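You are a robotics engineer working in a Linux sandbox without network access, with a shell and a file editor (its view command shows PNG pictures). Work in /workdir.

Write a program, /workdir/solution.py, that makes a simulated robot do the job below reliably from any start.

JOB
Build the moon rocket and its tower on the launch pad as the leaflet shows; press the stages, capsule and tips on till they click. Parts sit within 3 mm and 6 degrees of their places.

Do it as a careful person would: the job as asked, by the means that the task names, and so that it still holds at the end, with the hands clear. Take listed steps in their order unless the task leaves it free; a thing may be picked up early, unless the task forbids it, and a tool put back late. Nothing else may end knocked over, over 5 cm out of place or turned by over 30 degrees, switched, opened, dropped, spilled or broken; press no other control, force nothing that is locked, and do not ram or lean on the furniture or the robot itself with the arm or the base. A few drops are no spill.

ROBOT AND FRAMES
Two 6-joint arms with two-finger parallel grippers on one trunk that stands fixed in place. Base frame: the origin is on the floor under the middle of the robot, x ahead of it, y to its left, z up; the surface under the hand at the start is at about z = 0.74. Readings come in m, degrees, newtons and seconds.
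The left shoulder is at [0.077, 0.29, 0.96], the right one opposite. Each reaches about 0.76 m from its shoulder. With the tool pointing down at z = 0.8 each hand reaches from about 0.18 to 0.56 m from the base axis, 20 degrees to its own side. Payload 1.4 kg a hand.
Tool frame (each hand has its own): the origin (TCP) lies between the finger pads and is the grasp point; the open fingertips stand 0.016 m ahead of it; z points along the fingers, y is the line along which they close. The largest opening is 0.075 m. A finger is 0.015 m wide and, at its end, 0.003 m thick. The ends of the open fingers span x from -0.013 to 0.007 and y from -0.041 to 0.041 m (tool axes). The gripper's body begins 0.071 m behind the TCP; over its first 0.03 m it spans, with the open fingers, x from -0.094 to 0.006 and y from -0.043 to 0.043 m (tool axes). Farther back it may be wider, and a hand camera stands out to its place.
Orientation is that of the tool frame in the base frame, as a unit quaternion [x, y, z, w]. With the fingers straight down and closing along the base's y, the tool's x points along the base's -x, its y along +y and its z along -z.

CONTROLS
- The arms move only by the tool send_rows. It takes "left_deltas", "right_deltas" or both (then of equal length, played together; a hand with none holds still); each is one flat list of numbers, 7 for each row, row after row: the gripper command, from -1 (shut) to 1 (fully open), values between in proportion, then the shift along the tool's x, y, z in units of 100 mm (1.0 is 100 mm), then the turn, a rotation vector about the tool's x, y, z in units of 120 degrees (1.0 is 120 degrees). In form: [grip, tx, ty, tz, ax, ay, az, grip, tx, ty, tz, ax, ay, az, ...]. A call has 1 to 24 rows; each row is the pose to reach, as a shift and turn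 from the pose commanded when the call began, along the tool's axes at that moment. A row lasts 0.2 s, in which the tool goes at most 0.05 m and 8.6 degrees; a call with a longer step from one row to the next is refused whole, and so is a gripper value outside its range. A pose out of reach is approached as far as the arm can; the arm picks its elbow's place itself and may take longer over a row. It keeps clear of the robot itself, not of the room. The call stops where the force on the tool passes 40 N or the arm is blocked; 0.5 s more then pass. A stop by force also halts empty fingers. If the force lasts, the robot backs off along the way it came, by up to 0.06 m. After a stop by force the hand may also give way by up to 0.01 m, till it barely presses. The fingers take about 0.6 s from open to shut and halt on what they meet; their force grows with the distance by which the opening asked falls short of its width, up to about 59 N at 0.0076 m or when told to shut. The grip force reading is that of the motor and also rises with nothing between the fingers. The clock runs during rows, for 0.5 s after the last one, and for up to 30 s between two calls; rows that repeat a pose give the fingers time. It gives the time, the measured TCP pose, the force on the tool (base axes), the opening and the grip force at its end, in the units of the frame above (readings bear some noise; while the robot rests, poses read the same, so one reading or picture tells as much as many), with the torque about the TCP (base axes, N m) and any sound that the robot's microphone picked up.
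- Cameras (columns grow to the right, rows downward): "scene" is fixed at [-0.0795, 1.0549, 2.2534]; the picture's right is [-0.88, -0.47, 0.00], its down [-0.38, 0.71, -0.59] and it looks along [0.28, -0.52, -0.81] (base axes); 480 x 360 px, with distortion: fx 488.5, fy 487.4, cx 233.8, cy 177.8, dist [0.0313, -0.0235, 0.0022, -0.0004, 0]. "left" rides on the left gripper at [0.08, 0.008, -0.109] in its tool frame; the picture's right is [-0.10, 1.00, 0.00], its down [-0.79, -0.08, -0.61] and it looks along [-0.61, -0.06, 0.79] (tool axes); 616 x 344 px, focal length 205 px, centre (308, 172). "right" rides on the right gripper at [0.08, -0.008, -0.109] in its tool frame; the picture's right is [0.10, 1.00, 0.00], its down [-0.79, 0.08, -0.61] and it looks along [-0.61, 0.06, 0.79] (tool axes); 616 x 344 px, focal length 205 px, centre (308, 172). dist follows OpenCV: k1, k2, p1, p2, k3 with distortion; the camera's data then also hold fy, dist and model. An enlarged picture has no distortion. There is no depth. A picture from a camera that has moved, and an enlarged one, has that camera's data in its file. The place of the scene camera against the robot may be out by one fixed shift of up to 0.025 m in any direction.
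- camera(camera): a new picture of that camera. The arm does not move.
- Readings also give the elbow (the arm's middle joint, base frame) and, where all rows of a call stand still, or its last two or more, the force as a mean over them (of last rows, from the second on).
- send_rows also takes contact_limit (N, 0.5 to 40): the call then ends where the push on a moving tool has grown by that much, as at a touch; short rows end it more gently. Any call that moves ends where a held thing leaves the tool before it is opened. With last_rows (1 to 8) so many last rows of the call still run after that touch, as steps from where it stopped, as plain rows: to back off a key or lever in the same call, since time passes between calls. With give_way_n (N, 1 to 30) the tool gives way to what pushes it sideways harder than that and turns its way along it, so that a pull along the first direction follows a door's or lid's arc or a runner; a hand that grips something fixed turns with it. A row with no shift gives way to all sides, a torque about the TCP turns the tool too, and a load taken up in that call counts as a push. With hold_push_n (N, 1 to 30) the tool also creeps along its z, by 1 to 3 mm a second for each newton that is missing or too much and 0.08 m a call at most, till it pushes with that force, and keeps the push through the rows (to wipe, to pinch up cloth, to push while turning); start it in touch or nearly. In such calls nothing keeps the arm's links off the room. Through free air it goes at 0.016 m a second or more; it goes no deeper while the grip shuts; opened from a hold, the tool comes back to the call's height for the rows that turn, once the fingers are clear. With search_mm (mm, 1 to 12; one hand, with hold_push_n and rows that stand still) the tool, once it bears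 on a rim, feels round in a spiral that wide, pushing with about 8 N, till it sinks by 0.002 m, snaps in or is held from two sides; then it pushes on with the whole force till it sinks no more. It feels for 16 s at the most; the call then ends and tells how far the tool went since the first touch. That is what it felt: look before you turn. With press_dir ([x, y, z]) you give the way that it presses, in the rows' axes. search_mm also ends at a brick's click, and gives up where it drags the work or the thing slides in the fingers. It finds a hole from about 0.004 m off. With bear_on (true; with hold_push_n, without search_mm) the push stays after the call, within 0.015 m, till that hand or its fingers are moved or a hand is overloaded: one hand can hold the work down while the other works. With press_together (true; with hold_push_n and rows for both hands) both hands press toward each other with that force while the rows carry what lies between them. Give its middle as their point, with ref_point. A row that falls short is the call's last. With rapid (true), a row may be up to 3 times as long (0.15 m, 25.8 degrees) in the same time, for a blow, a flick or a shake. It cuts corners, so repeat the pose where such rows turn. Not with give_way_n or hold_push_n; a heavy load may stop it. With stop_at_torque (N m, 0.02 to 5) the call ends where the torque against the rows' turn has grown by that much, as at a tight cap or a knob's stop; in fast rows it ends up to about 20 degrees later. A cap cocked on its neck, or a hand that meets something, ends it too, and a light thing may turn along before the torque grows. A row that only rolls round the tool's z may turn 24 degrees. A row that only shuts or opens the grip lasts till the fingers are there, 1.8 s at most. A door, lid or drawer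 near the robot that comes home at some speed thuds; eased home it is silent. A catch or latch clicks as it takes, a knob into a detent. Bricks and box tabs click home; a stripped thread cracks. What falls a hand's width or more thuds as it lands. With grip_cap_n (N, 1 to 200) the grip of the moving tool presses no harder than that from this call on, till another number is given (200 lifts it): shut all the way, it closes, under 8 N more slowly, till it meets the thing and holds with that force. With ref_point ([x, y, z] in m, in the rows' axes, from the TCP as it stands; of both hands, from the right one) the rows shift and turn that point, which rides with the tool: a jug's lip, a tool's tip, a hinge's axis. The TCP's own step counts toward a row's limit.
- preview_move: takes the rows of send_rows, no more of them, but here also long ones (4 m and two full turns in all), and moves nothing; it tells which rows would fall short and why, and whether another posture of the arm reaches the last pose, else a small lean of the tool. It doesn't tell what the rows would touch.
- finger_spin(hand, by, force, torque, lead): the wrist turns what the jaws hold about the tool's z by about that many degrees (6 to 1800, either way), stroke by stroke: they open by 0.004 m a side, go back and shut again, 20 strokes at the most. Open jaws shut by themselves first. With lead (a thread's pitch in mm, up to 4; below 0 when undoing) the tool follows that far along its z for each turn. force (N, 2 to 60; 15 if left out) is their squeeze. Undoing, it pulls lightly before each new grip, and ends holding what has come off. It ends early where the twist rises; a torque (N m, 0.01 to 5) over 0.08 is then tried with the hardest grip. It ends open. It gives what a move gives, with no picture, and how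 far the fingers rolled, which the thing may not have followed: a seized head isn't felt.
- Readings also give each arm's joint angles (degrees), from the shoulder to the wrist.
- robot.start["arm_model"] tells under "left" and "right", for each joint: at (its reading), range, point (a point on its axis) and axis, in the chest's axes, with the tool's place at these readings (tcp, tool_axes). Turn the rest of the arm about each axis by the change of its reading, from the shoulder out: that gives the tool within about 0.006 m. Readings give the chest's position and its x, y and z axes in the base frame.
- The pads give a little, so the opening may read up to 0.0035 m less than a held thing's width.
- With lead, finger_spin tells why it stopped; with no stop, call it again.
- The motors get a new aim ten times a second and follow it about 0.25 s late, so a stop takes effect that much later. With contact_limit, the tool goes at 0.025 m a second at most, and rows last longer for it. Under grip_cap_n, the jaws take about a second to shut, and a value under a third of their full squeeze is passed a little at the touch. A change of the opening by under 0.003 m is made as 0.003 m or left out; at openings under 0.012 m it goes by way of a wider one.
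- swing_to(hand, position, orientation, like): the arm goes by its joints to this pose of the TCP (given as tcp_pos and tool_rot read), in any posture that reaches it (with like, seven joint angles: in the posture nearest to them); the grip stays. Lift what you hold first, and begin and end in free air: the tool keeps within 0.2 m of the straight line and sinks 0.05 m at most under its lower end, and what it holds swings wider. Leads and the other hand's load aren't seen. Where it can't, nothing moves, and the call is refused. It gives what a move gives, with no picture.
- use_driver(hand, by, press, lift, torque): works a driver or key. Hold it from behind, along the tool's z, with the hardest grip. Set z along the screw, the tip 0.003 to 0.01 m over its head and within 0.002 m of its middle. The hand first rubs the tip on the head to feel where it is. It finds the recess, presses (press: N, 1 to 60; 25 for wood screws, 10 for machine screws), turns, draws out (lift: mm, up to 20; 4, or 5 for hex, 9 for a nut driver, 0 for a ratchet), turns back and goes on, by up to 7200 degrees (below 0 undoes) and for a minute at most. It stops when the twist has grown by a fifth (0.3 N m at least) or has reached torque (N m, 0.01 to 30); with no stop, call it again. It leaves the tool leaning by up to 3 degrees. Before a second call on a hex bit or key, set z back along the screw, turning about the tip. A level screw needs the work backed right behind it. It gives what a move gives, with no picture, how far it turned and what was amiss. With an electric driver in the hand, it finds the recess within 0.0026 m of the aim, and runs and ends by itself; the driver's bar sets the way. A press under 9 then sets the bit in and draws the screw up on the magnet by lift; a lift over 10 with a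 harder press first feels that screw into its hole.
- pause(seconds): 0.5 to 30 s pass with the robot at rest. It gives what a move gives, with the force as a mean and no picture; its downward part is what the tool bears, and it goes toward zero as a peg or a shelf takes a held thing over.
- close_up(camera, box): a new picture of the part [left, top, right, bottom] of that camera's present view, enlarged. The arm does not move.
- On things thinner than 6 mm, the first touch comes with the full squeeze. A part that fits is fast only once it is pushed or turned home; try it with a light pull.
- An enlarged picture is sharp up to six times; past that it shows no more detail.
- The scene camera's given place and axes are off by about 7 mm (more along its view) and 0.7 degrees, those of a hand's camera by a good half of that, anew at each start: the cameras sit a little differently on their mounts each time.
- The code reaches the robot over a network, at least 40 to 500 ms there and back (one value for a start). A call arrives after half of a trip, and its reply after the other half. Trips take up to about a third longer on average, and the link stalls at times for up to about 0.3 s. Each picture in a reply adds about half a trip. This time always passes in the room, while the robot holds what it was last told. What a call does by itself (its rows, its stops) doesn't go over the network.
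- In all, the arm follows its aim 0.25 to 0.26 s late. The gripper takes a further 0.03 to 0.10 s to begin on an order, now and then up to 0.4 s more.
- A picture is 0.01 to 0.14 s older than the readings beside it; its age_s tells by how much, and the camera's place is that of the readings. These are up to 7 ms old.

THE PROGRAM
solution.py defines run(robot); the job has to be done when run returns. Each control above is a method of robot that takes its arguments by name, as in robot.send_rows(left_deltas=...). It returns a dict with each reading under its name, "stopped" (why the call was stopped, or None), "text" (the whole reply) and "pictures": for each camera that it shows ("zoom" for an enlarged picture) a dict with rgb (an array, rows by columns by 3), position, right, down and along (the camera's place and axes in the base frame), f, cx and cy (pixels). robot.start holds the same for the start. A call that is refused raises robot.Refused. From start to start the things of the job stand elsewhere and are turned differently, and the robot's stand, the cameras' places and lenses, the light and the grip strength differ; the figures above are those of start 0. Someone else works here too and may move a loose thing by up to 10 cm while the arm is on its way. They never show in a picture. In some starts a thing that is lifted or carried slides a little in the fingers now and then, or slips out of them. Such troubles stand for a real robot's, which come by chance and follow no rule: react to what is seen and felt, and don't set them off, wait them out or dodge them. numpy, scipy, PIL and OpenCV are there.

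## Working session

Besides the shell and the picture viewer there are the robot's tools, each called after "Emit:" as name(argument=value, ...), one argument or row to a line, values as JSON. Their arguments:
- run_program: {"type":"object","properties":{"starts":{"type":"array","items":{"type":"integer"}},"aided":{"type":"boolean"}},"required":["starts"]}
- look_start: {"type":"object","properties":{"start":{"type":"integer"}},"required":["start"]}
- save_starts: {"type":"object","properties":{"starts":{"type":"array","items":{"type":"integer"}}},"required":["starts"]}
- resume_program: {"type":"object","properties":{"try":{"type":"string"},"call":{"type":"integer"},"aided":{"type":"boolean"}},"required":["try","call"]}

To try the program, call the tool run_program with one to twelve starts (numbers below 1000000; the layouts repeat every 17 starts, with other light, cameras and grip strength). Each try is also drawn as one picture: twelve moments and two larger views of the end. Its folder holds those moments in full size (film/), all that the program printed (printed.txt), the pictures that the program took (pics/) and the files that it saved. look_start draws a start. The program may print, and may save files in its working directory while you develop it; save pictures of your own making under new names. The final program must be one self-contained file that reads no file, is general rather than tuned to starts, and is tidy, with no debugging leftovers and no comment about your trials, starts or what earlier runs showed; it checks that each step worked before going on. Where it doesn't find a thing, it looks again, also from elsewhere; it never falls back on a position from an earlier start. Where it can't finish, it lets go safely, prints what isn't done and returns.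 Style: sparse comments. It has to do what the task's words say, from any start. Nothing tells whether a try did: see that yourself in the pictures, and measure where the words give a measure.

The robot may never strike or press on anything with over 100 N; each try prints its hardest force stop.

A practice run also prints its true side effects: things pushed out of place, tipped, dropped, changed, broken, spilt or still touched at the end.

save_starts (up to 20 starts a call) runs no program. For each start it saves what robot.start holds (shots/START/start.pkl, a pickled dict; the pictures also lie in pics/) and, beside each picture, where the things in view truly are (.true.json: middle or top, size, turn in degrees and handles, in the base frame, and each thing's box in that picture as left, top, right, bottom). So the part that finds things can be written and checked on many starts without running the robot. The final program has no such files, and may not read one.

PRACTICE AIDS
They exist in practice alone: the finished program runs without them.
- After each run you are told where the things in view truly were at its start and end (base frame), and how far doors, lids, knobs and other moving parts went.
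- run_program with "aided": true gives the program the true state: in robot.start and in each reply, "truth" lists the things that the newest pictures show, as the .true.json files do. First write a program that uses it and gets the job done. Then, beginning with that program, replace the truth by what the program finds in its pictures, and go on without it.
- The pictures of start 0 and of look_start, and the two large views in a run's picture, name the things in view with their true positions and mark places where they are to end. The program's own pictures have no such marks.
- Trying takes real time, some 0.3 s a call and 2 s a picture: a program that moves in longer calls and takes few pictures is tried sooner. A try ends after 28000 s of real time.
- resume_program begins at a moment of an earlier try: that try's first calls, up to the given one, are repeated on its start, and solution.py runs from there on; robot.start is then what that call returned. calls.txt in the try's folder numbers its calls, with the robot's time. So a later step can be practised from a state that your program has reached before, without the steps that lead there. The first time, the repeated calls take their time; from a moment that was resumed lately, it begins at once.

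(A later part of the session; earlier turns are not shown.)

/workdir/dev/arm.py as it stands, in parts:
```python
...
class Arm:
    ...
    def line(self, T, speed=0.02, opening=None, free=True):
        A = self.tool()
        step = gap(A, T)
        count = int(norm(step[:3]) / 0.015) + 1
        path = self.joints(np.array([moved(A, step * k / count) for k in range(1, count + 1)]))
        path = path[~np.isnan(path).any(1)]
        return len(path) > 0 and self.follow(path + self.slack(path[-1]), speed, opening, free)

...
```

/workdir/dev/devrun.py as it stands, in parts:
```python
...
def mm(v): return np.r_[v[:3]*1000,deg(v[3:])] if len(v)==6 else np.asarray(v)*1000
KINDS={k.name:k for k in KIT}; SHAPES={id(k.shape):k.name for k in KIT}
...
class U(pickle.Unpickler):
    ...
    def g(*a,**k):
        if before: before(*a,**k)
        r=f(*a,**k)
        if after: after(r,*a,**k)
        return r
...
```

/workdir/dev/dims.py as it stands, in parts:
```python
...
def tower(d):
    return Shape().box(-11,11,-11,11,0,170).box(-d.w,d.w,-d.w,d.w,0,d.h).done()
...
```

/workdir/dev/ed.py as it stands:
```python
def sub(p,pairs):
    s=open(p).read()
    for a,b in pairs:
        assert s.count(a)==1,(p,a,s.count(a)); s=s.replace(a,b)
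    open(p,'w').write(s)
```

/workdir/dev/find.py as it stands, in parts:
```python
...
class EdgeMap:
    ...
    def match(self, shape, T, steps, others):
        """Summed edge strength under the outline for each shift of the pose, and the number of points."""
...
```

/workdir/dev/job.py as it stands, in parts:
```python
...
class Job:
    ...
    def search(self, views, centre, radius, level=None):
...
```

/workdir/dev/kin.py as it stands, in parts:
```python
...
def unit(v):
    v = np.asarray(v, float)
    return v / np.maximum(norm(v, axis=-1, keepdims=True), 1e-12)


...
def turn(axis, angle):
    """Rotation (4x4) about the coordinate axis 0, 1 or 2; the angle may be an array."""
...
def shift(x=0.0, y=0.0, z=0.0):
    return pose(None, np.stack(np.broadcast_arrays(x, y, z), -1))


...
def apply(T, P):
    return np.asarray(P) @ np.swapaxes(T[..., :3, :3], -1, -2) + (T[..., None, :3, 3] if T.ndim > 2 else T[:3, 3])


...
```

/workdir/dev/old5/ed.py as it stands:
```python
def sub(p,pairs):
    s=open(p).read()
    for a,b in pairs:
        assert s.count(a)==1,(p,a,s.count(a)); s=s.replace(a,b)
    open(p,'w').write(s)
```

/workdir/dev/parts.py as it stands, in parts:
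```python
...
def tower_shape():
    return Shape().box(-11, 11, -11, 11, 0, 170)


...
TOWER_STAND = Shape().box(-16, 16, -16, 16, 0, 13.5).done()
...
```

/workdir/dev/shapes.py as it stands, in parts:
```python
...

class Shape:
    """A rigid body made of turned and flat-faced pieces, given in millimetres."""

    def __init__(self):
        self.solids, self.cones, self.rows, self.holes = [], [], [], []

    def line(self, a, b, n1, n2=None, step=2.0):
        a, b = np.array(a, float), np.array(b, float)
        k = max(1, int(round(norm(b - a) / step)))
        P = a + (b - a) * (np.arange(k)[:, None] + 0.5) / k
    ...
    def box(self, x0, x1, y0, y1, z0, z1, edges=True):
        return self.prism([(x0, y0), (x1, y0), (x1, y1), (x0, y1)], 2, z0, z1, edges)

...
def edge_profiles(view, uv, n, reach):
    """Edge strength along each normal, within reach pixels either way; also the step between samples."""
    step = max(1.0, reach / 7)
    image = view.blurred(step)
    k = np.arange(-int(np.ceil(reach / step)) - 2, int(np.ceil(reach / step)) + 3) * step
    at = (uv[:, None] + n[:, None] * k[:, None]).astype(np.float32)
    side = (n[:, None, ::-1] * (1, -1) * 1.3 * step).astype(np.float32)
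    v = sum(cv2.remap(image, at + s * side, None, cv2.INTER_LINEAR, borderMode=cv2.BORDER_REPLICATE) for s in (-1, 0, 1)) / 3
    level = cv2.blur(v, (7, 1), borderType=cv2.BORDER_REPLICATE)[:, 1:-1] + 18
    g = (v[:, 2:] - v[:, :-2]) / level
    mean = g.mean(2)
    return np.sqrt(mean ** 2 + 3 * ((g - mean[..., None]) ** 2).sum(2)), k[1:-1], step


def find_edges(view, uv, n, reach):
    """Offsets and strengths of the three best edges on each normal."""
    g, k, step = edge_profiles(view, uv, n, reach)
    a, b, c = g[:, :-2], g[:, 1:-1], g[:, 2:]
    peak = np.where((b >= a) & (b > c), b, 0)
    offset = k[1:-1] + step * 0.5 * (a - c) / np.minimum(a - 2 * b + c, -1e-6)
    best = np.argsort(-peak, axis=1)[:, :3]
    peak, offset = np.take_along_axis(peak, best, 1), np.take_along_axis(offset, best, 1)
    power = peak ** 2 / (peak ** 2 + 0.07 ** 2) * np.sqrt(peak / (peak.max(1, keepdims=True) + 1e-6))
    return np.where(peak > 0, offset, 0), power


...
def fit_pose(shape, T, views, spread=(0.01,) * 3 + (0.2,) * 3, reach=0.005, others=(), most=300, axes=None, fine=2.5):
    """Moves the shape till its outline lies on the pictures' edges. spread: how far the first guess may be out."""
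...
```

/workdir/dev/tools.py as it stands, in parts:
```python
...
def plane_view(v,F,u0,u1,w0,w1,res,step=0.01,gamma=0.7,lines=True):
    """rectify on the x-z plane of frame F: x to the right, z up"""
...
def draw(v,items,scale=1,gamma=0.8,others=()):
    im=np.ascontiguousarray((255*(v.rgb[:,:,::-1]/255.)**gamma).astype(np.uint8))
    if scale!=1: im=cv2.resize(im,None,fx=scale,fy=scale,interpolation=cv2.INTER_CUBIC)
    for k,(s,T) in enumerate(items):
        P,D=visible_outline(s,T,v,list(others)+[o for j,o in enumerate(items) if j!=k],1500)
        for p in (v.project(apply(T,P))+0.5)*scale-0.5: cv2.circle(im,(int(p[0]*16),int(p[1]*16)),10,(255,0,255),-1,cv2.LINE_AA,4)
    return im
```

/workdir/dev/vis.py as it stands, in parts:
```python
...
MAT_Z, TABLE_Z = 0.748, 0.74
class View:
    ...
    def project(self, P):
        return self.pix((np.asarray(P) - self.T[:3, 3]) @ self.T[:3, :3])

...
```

View /workdir/pics/a.png

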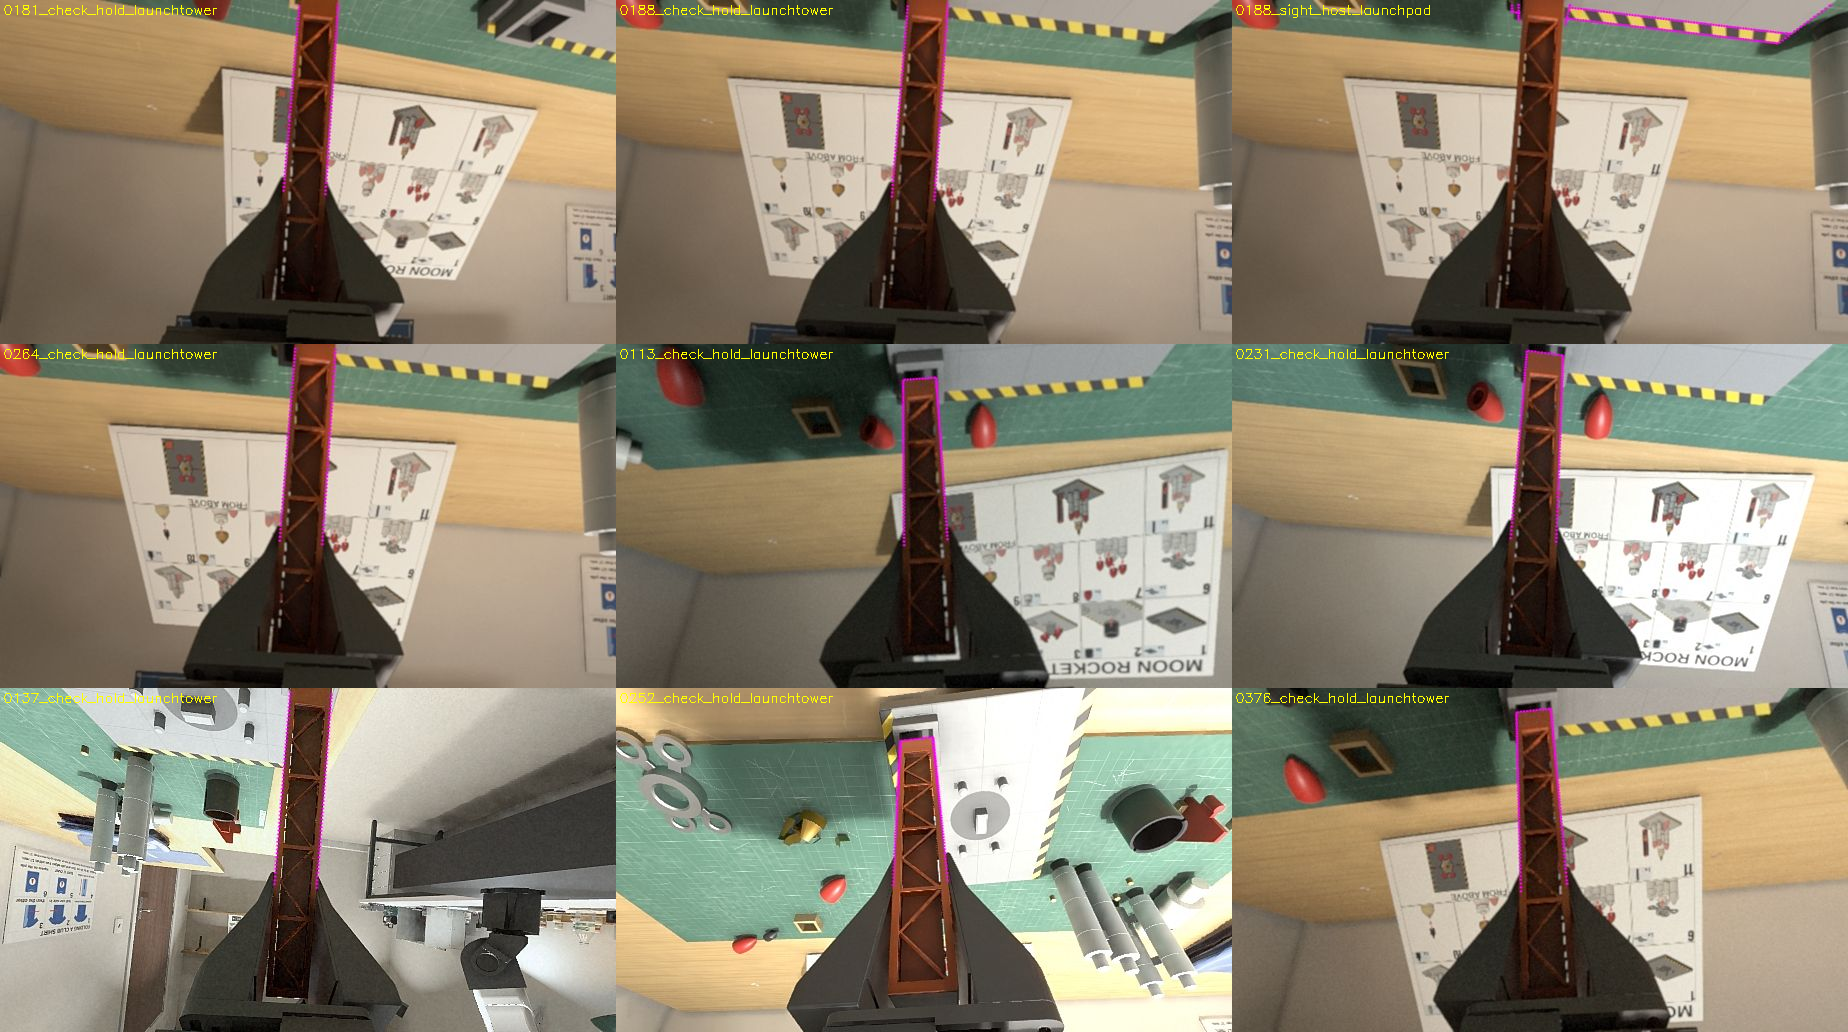

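```bash
cd /workdir/dev; cat > t36.py <<'E'
import glob,sys,devrun,tools
from devrun import *
def load(f): return U(open(f,'rb')).load()
ims=[]
for f in [sorted(glob.glob('../runs/035_start13/ov/*check_hold_launch*.pkl'))[15],sorted(glob.glob('../runs/035_start13/ov/*measure_launch*.pkl'))[-1],sorted(glob.glob('../runs/035_start1/ov/*check_hold_launch*.pkl'))[2],sorted(glob.glob('../runs/035_start1/ov/*measure_launch*.pkl'))[0]]:
    shape,T,vs,a,k=load(f); fit=fit_pose(shape,T,vs,*a,**k); T=fit.T; v=vs[0]
    F=min((T@turn(2,rad(y))@shift(y=-0.011) for y in (0,90,180,270)),key=lambda F:norm(F[:3,3]-v.T[:3,3]))
    ims.append(tools.plane_view(v,F,-0.022,0.022,-0.008,0.178,0.0002,lines=False))
cv2.imwrite('../pics/a.png',np.hstack(ims))
E
python3 t36.py; for s in 1 11 13; do grep -E 'fit (check_hold launch|sight_host|measure launch)' ../runs/035_start$s/trace.txt | sed 's/d \[.*true/true/' | awk 'NR<8 || NR>34' | tail -18| cut -c1-110 | head -12; echo; done
```

```text
  93   fit measure launch tower sc 0.77 n 174 true [-2.6 -0.1  1.4] y-90.0 t0
  97   fit measure launch tower sc 0.84 n 176 true [-2.7 -0.4  0.9] y-90.0 t0
 104   fit check_hold launch tower sc 0.84 n 106 true [-3.5  1.3  0.4] y-90.0 t2
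 107   fit check_hold launch tower sc 0.83 n 107 true [-3.2 -0.6  2. ] y-89.0 t2
 113   fit check_hold launch tower sc 0.86 n 106 true [-3.7  0.6  1.9] y-89.0 t2
 113   fit sight_host launch pad sc 0.74 n 285 true [ 1.4 -0.1 -0.9] y-90.0 t0
 120   fit check_hold launch tower sc 0.86 n 106 true [-3.3  0.   1.5] y-89.0 t2
 248   fit check_hold launch tower sc 0.86 n 112 true [-1.1 -0.8  1.3] y-90.0 t1
 248   fit sight_host launch pad sc 0.79 n 224 true [ 1.6 -0.5 -0.8] y-90.0 t0
 254   fit check_hold launch tower sc 0.87 n 113 true [-2.3 -0.1  1. ] y-89.0 t2
 254   fit sight_host launch pad sc 0.82 n 210 true [ 1.  -0.4 -0.8] y-90.0 t0

 309   fit measure launch tower sc 0.90 n 154 true [-1.9  0.3  2.1] y-92.0 t0
 312   fit measure launch tower sc 0.90 n 153 true [-1.7 -0.7  1.6] y-92.0 t0
 319   fit check_hold launch tower sc 0.86 n 107 true [-2.2  0.7  0.7] y-93.0 t1
 322   fit check_hold launch tower sc 0.86 n 107 true [-2.7  0.1  1.9] y-91.0 t1
 327   fit check_hold launch tower sc 0.85 n 107 true [-2.3  0.5  1.5] y-91.0 t2
 327   fit sight_host launch pad sc 0.79 n 256 true [ 1.5 -0.5 -0.8] y-91.0 t0
 333   fit check_hold launch tower sc 0.84 n 109 true [-2.7 -0.4  1.1] y-91.0 t0
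 333   fit sight_host launch pad sc 0.76 n 247 true [ 1.1 -0.6 -0.9] y-91.0 t0
 343   fit check_hold launch tower sc 0.87 n 109 true [-3.2  0.3  1.2] y-91.0 t2
 343   fit sight_host launch pad sc 0.76 n 254 true [ 0.9 -0.6 -0.8] y-91.0 t0
 350   fit check_hold launch tower sc 0.87 n 109 true [-3.4 -0.2  0.9] y-91.0 t2
 350   fit sight_host launch pad sc 0.77 n 254 true [ 0.6 -1.2 -0.9] y-91.0 t0

 119   fit measure launch tower sc 0.93 n 173 true [ 8.1 -1.6  0.4] y-90.0 t0
 122   fit measure launch tower sc 0.94 n 170 true [ 7.8 -1.7  0.2] y-90.0 t0
 129   fit check_hold launch tower sc 0.93 n 102 true [ 7.5 -1.8 -1.4] y-88.0 t1
 132   fit check_hold launch tower sc 0.96 n 103 true [10.  -3.   0.5] y5.0 t1
 137   fit check_hold launch tower sc 0.96 n 103 true [ 9.2 -2.3  0.6] y6.0 t2
 137   fit sight_host launch pad sc 0.77 n 284 true [ 9.1 -1.5 -1. ] y-175.0 t1
 144   fit check_hold launch tower sc 0.96 n 103 true [ 9.6 -2.8 -0.5] y6.0 t1
 268   fit check_hold launch tower sc 0.87 n 85 true [ 8.4 -1.4  1.1] y5.0 t1
 268   fit sight_host launch pad sc 0.73 n 264 true [ 8.9 -1.2 -2. ] y-175.0 t1
```

View /workdir/pics/a.png

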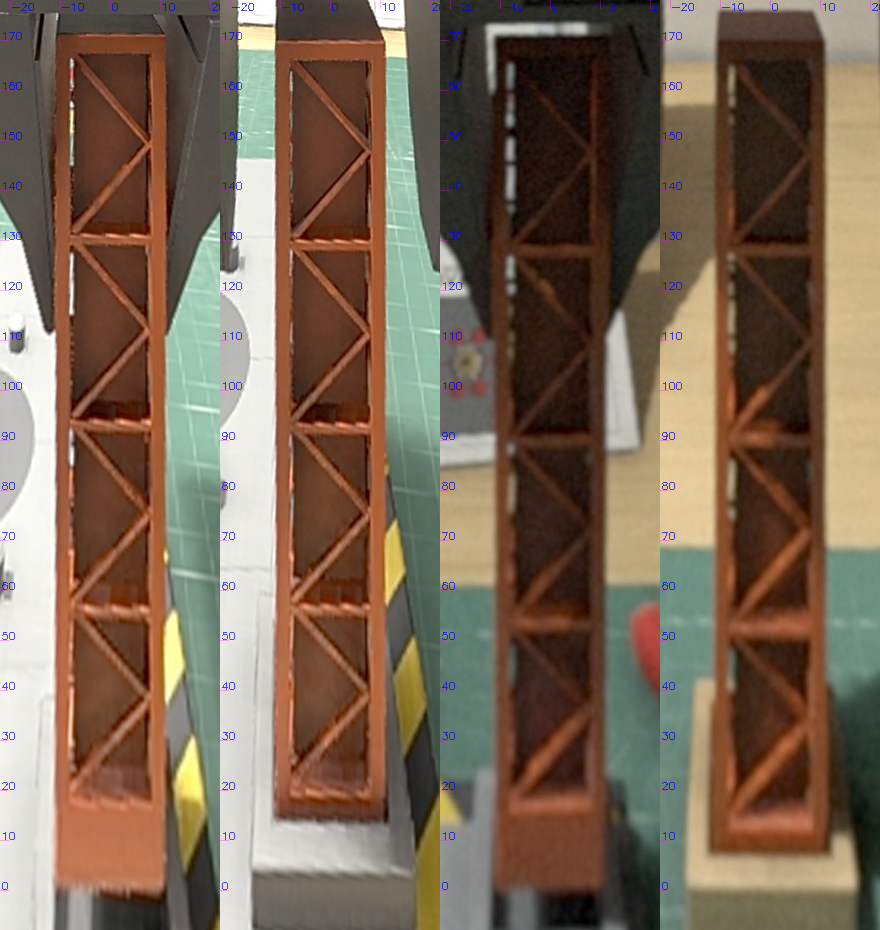

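```bash
cd /workdir/dev; cp old5/job.py old5/arm.py .; cat > /tmp/e2.py <<'E'
import sys; sys.path.insert(0,'/workdir/dev')
from ed import sub
sub('parts.py',[("""    return Shape().box(-11, 11, -11, 11, 0, 170)
""","""    s = Shape().box(-11, 11, -11, 11, 0, 170)
    for R, z in product(turn(2, rad([0, 90, 180, 270]))[:, :3, :3], (0, 54, 90.7, 127.5, 166)):
        s.line(R @ (11, -7, z), R @ (11, 7, z), R @ EX, step=0.8)
    return s
""")])
E
python3 /tmp/e2.py; cat > t37.py <<'E'
import glob,sys,re,devrun,tools
from devrun import *
def load(f): return U(open(f,'rb')).load()
for s,off in ((1,(1.4,-0.3,0)),(11,(1.0,-0.5,0)),(13,(9,-1.3,0))):
    L={}
    for l in open(f'../runs/035_start{s}/trace.txt'):
        m=re.match(r'\s*(\d+)\s+fit (\w+) launch tower.*true \[(.*?)\]',l)
        if m: L[int(m[1]),m[2]]=np.array(m[3].split(),float)
    for (n,who),tr in list(L.items())[::1]:
        if who!='measure' and n%3: continue
        shape,T,vs,a,k=load(f'../runs/035_start{s}/ov/{n:04d}_{who}_launchtower.pkl')
        a=list(a)
        if who=='measure' and T[2,3]<0.755: a[2]=list(a[2])+[(TOWER_STAND,shift(*T[:2,3],MAT_Z),-0.001)]
        old=fit_pose(shape,T,vs,*load(f'../runs/035_start{s}/ov/{n:04d}_{who}_launchtower.pkl')[3],**k); true=apply(old.T,shape.middle)*1000+tr-off
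        new=fit_pose(TOWER.shape,T,vs,*a,**k)
        print(s,n,who,'%.2f %.2f'%(old.score,new.score),apply(old.T,shape.middle)*1000-true,apply(new.T,shape.middle)*1000-true,'tilt',deg(old.T[:2,2]),deg(new.T[:2,2]))
E
python3 t37.py
```

```text
1 93 measure 0.77 0.76 [ 4.  -0.2 -1.4] [ 1.5 -0.2 -1.4] tilt [-0.3  0. ] [ 0.9 -0.1]
1 97 measure 0.84 0.77 [ 4.1  0.1 -0.9] [ 4.4  0.2 -0.9] tilt [ 0.1 -0.1] [-0.2 -0.1]
1 120 check_hold 0.86 0.76 [ 4.7 -0.3 -1.5] [ 5.8 -0.4 -2.1] tilt [0.2 1. ] [0.6 1. ]
1 153 check_hold 0.87 0.76 [ 4.8 -1.3 -1.9] [ 6.1 -1.4 -2.4] tilt [-0.2  0.3] [0.5 0.2]
1 174 confirm 0.85 0.80 [ 3.4 -0.1 -1.1] [ 2.1 -0.1 -0.9] tilt [1.1 0.1] [1.2 0.1]
1 180 measure 0.90 0.80 [ 3.2 -0.1 -0.9] [ 3.9  0.4 -0.9] tilt [0.2 0. ] [-0.3 -0. ]
1 183 measure 0.94 0.84 [ 3.  -0.5 -1.1] [ 2.9 -0.6 -1.1] tilt [0.8 0.2] [0.8 0.2]
1 204 check_hold 0.87 0.78 [ 3.2  0.1 -0.7] [ 4.7  0.1 -0.3] tilt [-0.4 -0.7] [ 1.  -0.6]
1 231 check_hold 0.86 0.77 [ 3.2  0.4 -1.6] [ 4.8  0.4 -1.3] tilt [-0.6 -0.2] [ 0.6 -0.2]
1 267 confirm 0.88 0.82 [ 2.9  0.7 -0.4] [ 1.4  0.5 -0.4] tilt [0.6 0. ] [1.  0.1]
11 171 measure 0.84 0.87 [ 0.3  0.  -0.3] [ 0.1 -0.5 -0.2] tilt [0.1 0. ] [1.  0.1]
11 174 measure 0.81 0.85 [ 0.1 -0.1 -0.7] [-0.2 -0.3 -0.7] tilt [0.5 0. ] [1.2 0.1]
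11 210 check_hold 0.85 0.75 [ 3.1 -0.5 -3.2] [ 2.3 -0.5 -2.3] tilt [0.9 0.4] [-1.   0.3]
11 219 check_hold 0.84 0.74 [ 2.9 -0.2 -1.3] [ 2.1 -0.2 -0.4] tilt [ 0.7 -0. ] [-1.  -0.1]
11 255 check_hold 0.84 0.74 [ 3.8 -0.8 -1. ] [ 3.  -0.8  0.1] tilt [ 1.5 -0.1] [ 0.1 -0.1]
11 264 check_hold 0.84 0.74 [ 2.9 -0.6 -0.9] [ 2.1 -0.6  0.2] tilt [ 1.4 -0.4] [-0.2 -0.5]
11 309 measure 0.90 0.78 [ 2.9 -0.8 -2.1] [ 4.  -0.8 -2.2] tilt [ 1.2 -0.1] [ 0.6 -0.1]
11 312 measure 0.90 0.79 [ 2.7  0.2 -1.6] [ 3.1  0.2 -1.7] tilt [ 0.9 -0.2] [ 1.1 -0.2]
11 327 check_hold 0.85 0.83 [ 3.3 -1.  -1.5] [ 3.  -1.  -0.3] tilt [ 0.4 -0.2] [ 0.8 -0.3]
11 333 check_hold 0.84 0.81 [ 3.7 -0.1 -1.1] [ 3.4 -0.1  0.2] tilt [2.  0.1] [2.4 0. ]
11 360 check_hold 0.87 0.84 [ 3.1 -0.7 -1.8] [ 2.8 -0.7 -0.2] tilt [-0.5  0.1] [0.2 0. ]
11 366 check_hold 0.87 0.83 [ 3.2 -0.5 -0.9] [ 2.8 -0.5  0.7] tilt [ 0.1 -0.3] [ 0.7 -0.4]
13 119 measure 0.93 0.93 [ 0.9  0.3 -0.4] [ 0.8  0.2 -0.2] tilt [0.1 0.1] [1.1 0.1]
13 122 measure 0.94 0.91 [ 1.2  0.4 -0.2] [0.9 0.3 0.1] tilt [ 0.3 -0. ] [1.1 0.1]
13 129 check_hold 0.93 0.88 [1.5 0.5 1.4] [1.  0.4 2.4] tilt [-0.2  0.2] [0.7 0.3]
13 132 check_hold 0.96 0.87 [-1.   1.7 -0.5] [-0.9  1.2  0.3] tilt [-0.9 -0.5] [-1.2  1.1]
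13 144 check_hold 0.96 0.89 [-0.6  1.5  0.5] [-0.7  1.9  2.1] tilt [-0.7 -0.7] [-0.4 -2.4]
13 153 check_hold 0.95 0.88 [-1.4  1.2 -0.1] [-1.5  1.6  1.6] tilt [-1.6 -0.6] [-1.3 -2.5]
13 177 check_hold 0.95 0.87 [-0.5  2.1 -0.2] [-0.4  1.4  0.8] tilt [-1.1 -0.6] [-1.4  0.7]
13 198 confirm 0.96 0.90 [-0.4  2.6  0.2] [-0.3  1.9  0.3] tilt [-1.   0.5] [-1.1  1.4]
13 203 measure 0.89 0.78 [-0.7  0.3 -0.2] [0.9 0.2 0.1] tilt [-0.7 -0. ] [-1.4  0. ]
13 206 measure 0.92 0.87 [ 0.3 -0.4 -0.9] [ 1.  -0.4 -1. ] tilt [-0.2  0. ] [-0.4  0. ]
13 213 check_hold 0.84 0.88 [ 0.3  0.  -1.1] [1.3 0.  0.6] tilt [-1.2  1.2] [0.1 1.3]
13 216 check_hold 0.85 0.80 [ 0.6  0.7 -1.1] [ 0.9  0.6 -0.2] tilt [-0.8  0.2] [-0.2  0.2]
13 243 check_hold 0.87 0.83 [ 1.2  0.2 -0.8] [1.5 0.2 0. ] tilt [-0.8 -0.1] [-0.2 -0. ]
13 252 check_hold 0.87 0.83 [ 0.9 -0.1 -1.5] [ 1.2 -0.1 -0.7] tilt [-0.9  0.2] [-0.3  0.2]
```

```bash
cd /workdir/dev; grep -n 'edge_profiles\|find_edges' *.py | grep -v '^t[0-9]'; cat > /tmp/e3.py <<'E'
import sys; sys.path.insert(0,'/workdir/dev')
from ed import sub
sub('shapes.py',[('"""Edge strength along each normal, within reach pixels either way; also the step between samples."""','"""Contrast and brightness along each normal, within reach pixels either way; also the samples\' places and step."""'),
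("    return np.sqrt(mean ** 2 + 3 * ((g - mean[..., None]) ** 2).sum(2)), k[1:-1], step","    return np.sqrt(mean ** 2 + 3 * ((g - mean[..., None]) ** 2).sum(2)), level.mean(2), k[1:-1], step"),
("""    g, k, step = edge_profiles(view, uv, n, reach)
    a, b, c = g[:, :-2], g[:, 1:-1], g[:, 2:]
    peak = np.where((b >= a) & (b > c), b, 0)
""","""    g, level, k, step = edge_profiles(view, uv, n, reach)
    slope = g * level ** POW[0]
    a, b, c = slope[:, :-2], slope[:, 1:-1], slope[:, 2:]
    peak = np.where((b >= a) & (b > c), g[:, 1:-1], 0)
"""),("class Shape:","POW=[1]\nclass Shape:")])
E
python3 /tmp/e3.py; cat > t37.py <<'E'
import glob,sys,re,devrun,tools,shapes,collections
from devrun import *
def load(f): return U(open(f,'rb')).load()
for s,off in ((1,(1.4,-0.3,0)),(11,(1.0,-0.5,0)),(13,(9,-1.3,0))):
    L={}; R=collections.defaultdict(list); hand='left'
    for l in open(f'../runs/035_start{s}/trace.txt'):
        m=re.search(r' go (\w+)',l)
        if m: hand=m[1]
        m=re.match(r'\s*(\d+)\s+fit (\w+) (launch tower|capsule|launch pad).*true \[(.*?)\]',l)
        if m: L[int(m[1]),m[2],m[3]]=np.array(m[4].split(),float),hand
    for (n,who,name),(tr,hand) in L.items():
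        if name!='capsule' and who!='measure' and n%2: continue
        f=f'../runs/035_start{s}/ov/{n:04d}_{who}_{name.replace(" ","")}.pkl'
        shape,T,vs,a,k=load(f); shapes.POW[0]=0
        old=fit_pose(shape,T,vs,*a,**k); true=apply(old.T,shape.middle)*1000+tr-off
        a=list(a)
        if who=='measure' and T[2,3]<0.755 and 'tower' in name: a[2]=list(a[2])+[(TOWER_STAND,shift(*T[:2,3],MAT_Z),-0.001)]
        ray=unit(true/1000-vs[0].T[:3,3]); row=[]
        for p,sh in ((0,shape),(1,shape),(1.5,shape),(2,shape),(1,KINDS[name].shape),(1.5,KINDS[name].shape)):
            shapes.POW[0]=p; new=fit_pose(sh,T,vs,*a,**k); row+=[(apply(new.T,shape.middle)*1000-true)@ray,new.score*10]
        R[name,who,hand].append(row)
    for k,v in R.items(): print(s,*k,len(v),np.mean(v,0).reshape(-1,2).T.ravel())
E
python3 t37.py
```

```text
fitdims.py:24:                    o,p=find_edges(v,uv,n,px); data.append((J,o,p,np.full(len(P),px),w))
shapes.py:155:def edge_profiles(view, uv, n, reach):
shapes.py:169:def find_edges(view, uv, n, reach):
shapes.py:171:    g, k, step = edge_profiles(view, uv, n, reach)
shapes.py:213:                o, p = find_edges(v, uv, n, px)
1 capsule measure left 2 [0.  0.  0.  0.  0.  0.  7.9 8.5 8.7 8.8 8.5 8.7]
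1 launch tower measure left 2 [3.5 2.6 2.1 1.7 2.6 2.4 8.4 8.7 8.8 8.9 8.  8.1]
1 launch tower check_hold left 5 [4.9 4.4 4.2 4.  5.2 4.9 8.6 8.8 8.7 8.7 7.7 7.7]
1 launch pad sight_host left 4 [-0.7 -0.7 -0.7 -0.7 -0.7 -0.7  7.3  7.6  7.6  7.6  7.6  7.6]
1 launch tower confirm left 1 [3.3 2.2 1.7 1.3 1.9 1.7 8.5 9.1 9.3 9.4 8.9 9.1]
1 launch tower measure right 2 [3.1 2.1 1.6 1.3 2.7 2.4 9.2 9.4 9.5 9.5 8.4 8.4]
1 launch tower check_hold right 6 [3.3 2.9 2.7 2.5 3.8 3.7 8.7 8.8 8.8 8.8 7.8 7.8]
1 launch pad sight_host right 5 [-0.6 -0.6 -0.6 -0.6 -0.6 -0.6  8.   8.   8.   7.9  8.   8. ]
11 capsule measure right 8 [-0.1 -0.   0.   0.1 -0.   0.   7.6  7.9  8.1  8.2  7.9  8.1]
11 capsule check_hold right 8 [0.2 0.1 0.1 0.1 0.1 0.1 7.9 8.2 8.3 8.4 8.2 8.3]
11 launch tower measure right 2 [ 0.4 -0.9 -1.4 -2.  -0.1 -0.2  8.8  8.7  8.6  8.5  8.1  7.7]
11 launch tower check_hold right 9 [3.2 2.6 2.4 2.1 1.7 1.5 8.5 9.  9.1 9.2 8.  8.1]
11 launch pad sight_host right 8 [3.1 3.1 3.1 3.1 3.1 3.1 8.  8.2 8.2 8.2 8.2 8.2]
11 launch tower confirm right 1 [3.6 2.6 3.8 3.4 1.2 1.  9.  9.3 9.1 9.2 8.5 8.7]
11 launch tower measure left 2 [3.3 2.6 2.2 1.9 3.3 3.  9.  9.1 9.1 9.1 7.9 8. ]
11 launch tower check_hold left 5 [3.9 3.5 3.3 3.1 4.  4.1 8.7 8.8 8.8 8.8 7.9 7.8]
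11 launch pad sight_host left 4 [-0.6 -0.6 -0.6 -0.6 -0.6 -0.6  7.7  8.   8.1  8.1  8.   8.1]
13 capsule measure left 4 [0.4 0.3 0.3 0.3 0.3 0.3 8.2 8.4 8.4 8.4 8.4 8.4]
13 capsule check_hold left 2 [0.3 0.2 0.1 0.1 0.2 0.1 8.3 8.4 8.5 8.6 8.4 8.5]
13 launch tower measure right 2 [ 1.1  0.5  0.1 -0.2  0.7  0.6  9.6  9.6  9.5  9.4  9.2  9.1]
13 launch tower check_hold right 4 [1.6 1.3 1.1 1.  0.8 0.7 9.6 9.7 9.7 9.7 8.9 9. ]
13 launch pad sight_host right 3 [-0.1 -0.1 -0.1 -0.1 -0.1 -0.1  7.7  7.6  7.6  7.5  7.6  7.6]
13 launch tower confirm right 1 [2.4 1.8 1.5 1.2 1.5 1.4 9.6 9.6 9.6 9.6 9.1 9.2]
13 launch tower measure left 2 [ 0.3 -0.  -0.2 -0.4  0.7  0.6  9.1  8.8  9.1  9.1  8.1  8.1]
13 launch tower check_hold left 5 [1.3 1.2 1.1 1.1 0.6 0.5 8.6 9.1 9.3 9.4 8.4 8.5]
13 launch pad sight_host left 4 [-1.5 -1.5 -1.5 -1.4 -1.5 -1.5  7.3  7.5  7.4  7.5  7.5  7.4]
```

```bash
cd /workdir/dev; cat > t38.py <<'E'
import glob,sys,re,devrun,tools,shapes,collections
from devrun import *
def load(f): return U(open(f,'rb')).load()
shapes.POW[0]=1.5
ims=[]
for s,n in ((1,113),(1,231),(11,360),(13,252)):
    shape,T,vs,a,k=load(f'../runs/035_start{s}/ov/{n:04d}_check_hold_launchtower.pkl'); v=vs[0]
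    for sp in (a[0],a[0]*10):
        fit=fit_pose(shape,T,vs,sp,*a[1:],**k); print(s,n,fit.score,mm(gap(T@shift(*shape.middle),fit.T@shift(*shape.middle))), 'f',v.f)
    fit=fit_pose(shape,T,vs,*a,**k)
    v.near=[]; im=tools.draw(v,[(TOWER.shape,fit.T)],3,0.6)
    u=int(v.project(apply(T,shape.middle))[0]*3); ims.append(im[:,u-170:u+170])
cv2.imwrite('../pics/a.png',np.hstack(ims))
E
python3 t38.py
```

```text
1 113 0.8828282952680496 [-0.5  0.   0.   0.  -0.1 -0.2] f 251.8
1 113 0.8903823445898061 [-1.9  0.1 -0.8 -0.1 -1.6 -0.5] f 251.8
1 231 0.882868745444692 [-0.4  0.1  0.   0.6 -1.7 -0.4] f 249.6
1 231 0.9032430075685719 [-1.6 -0.2 -1.2  0.8 -3.3 -1.7] f 249.6
11 360 0.8820112986179645 [-0.8 -0.1  0.  -0.1 -1.2  0. ] f 255.5
11 360 0.8960371379818004 [-2.3 -0.  -1.3 -0.2 -2.9 -0.1] f 255.5
13 252 0.9271229232547233 [-0.   0.1 -0.1  0.3 -0.1 -0.3] f 287.7
13 252 0.9378302311118707 [ 0.1 -0.1 -1.9  0.3 -0.6 -1.5] f 287.7
```

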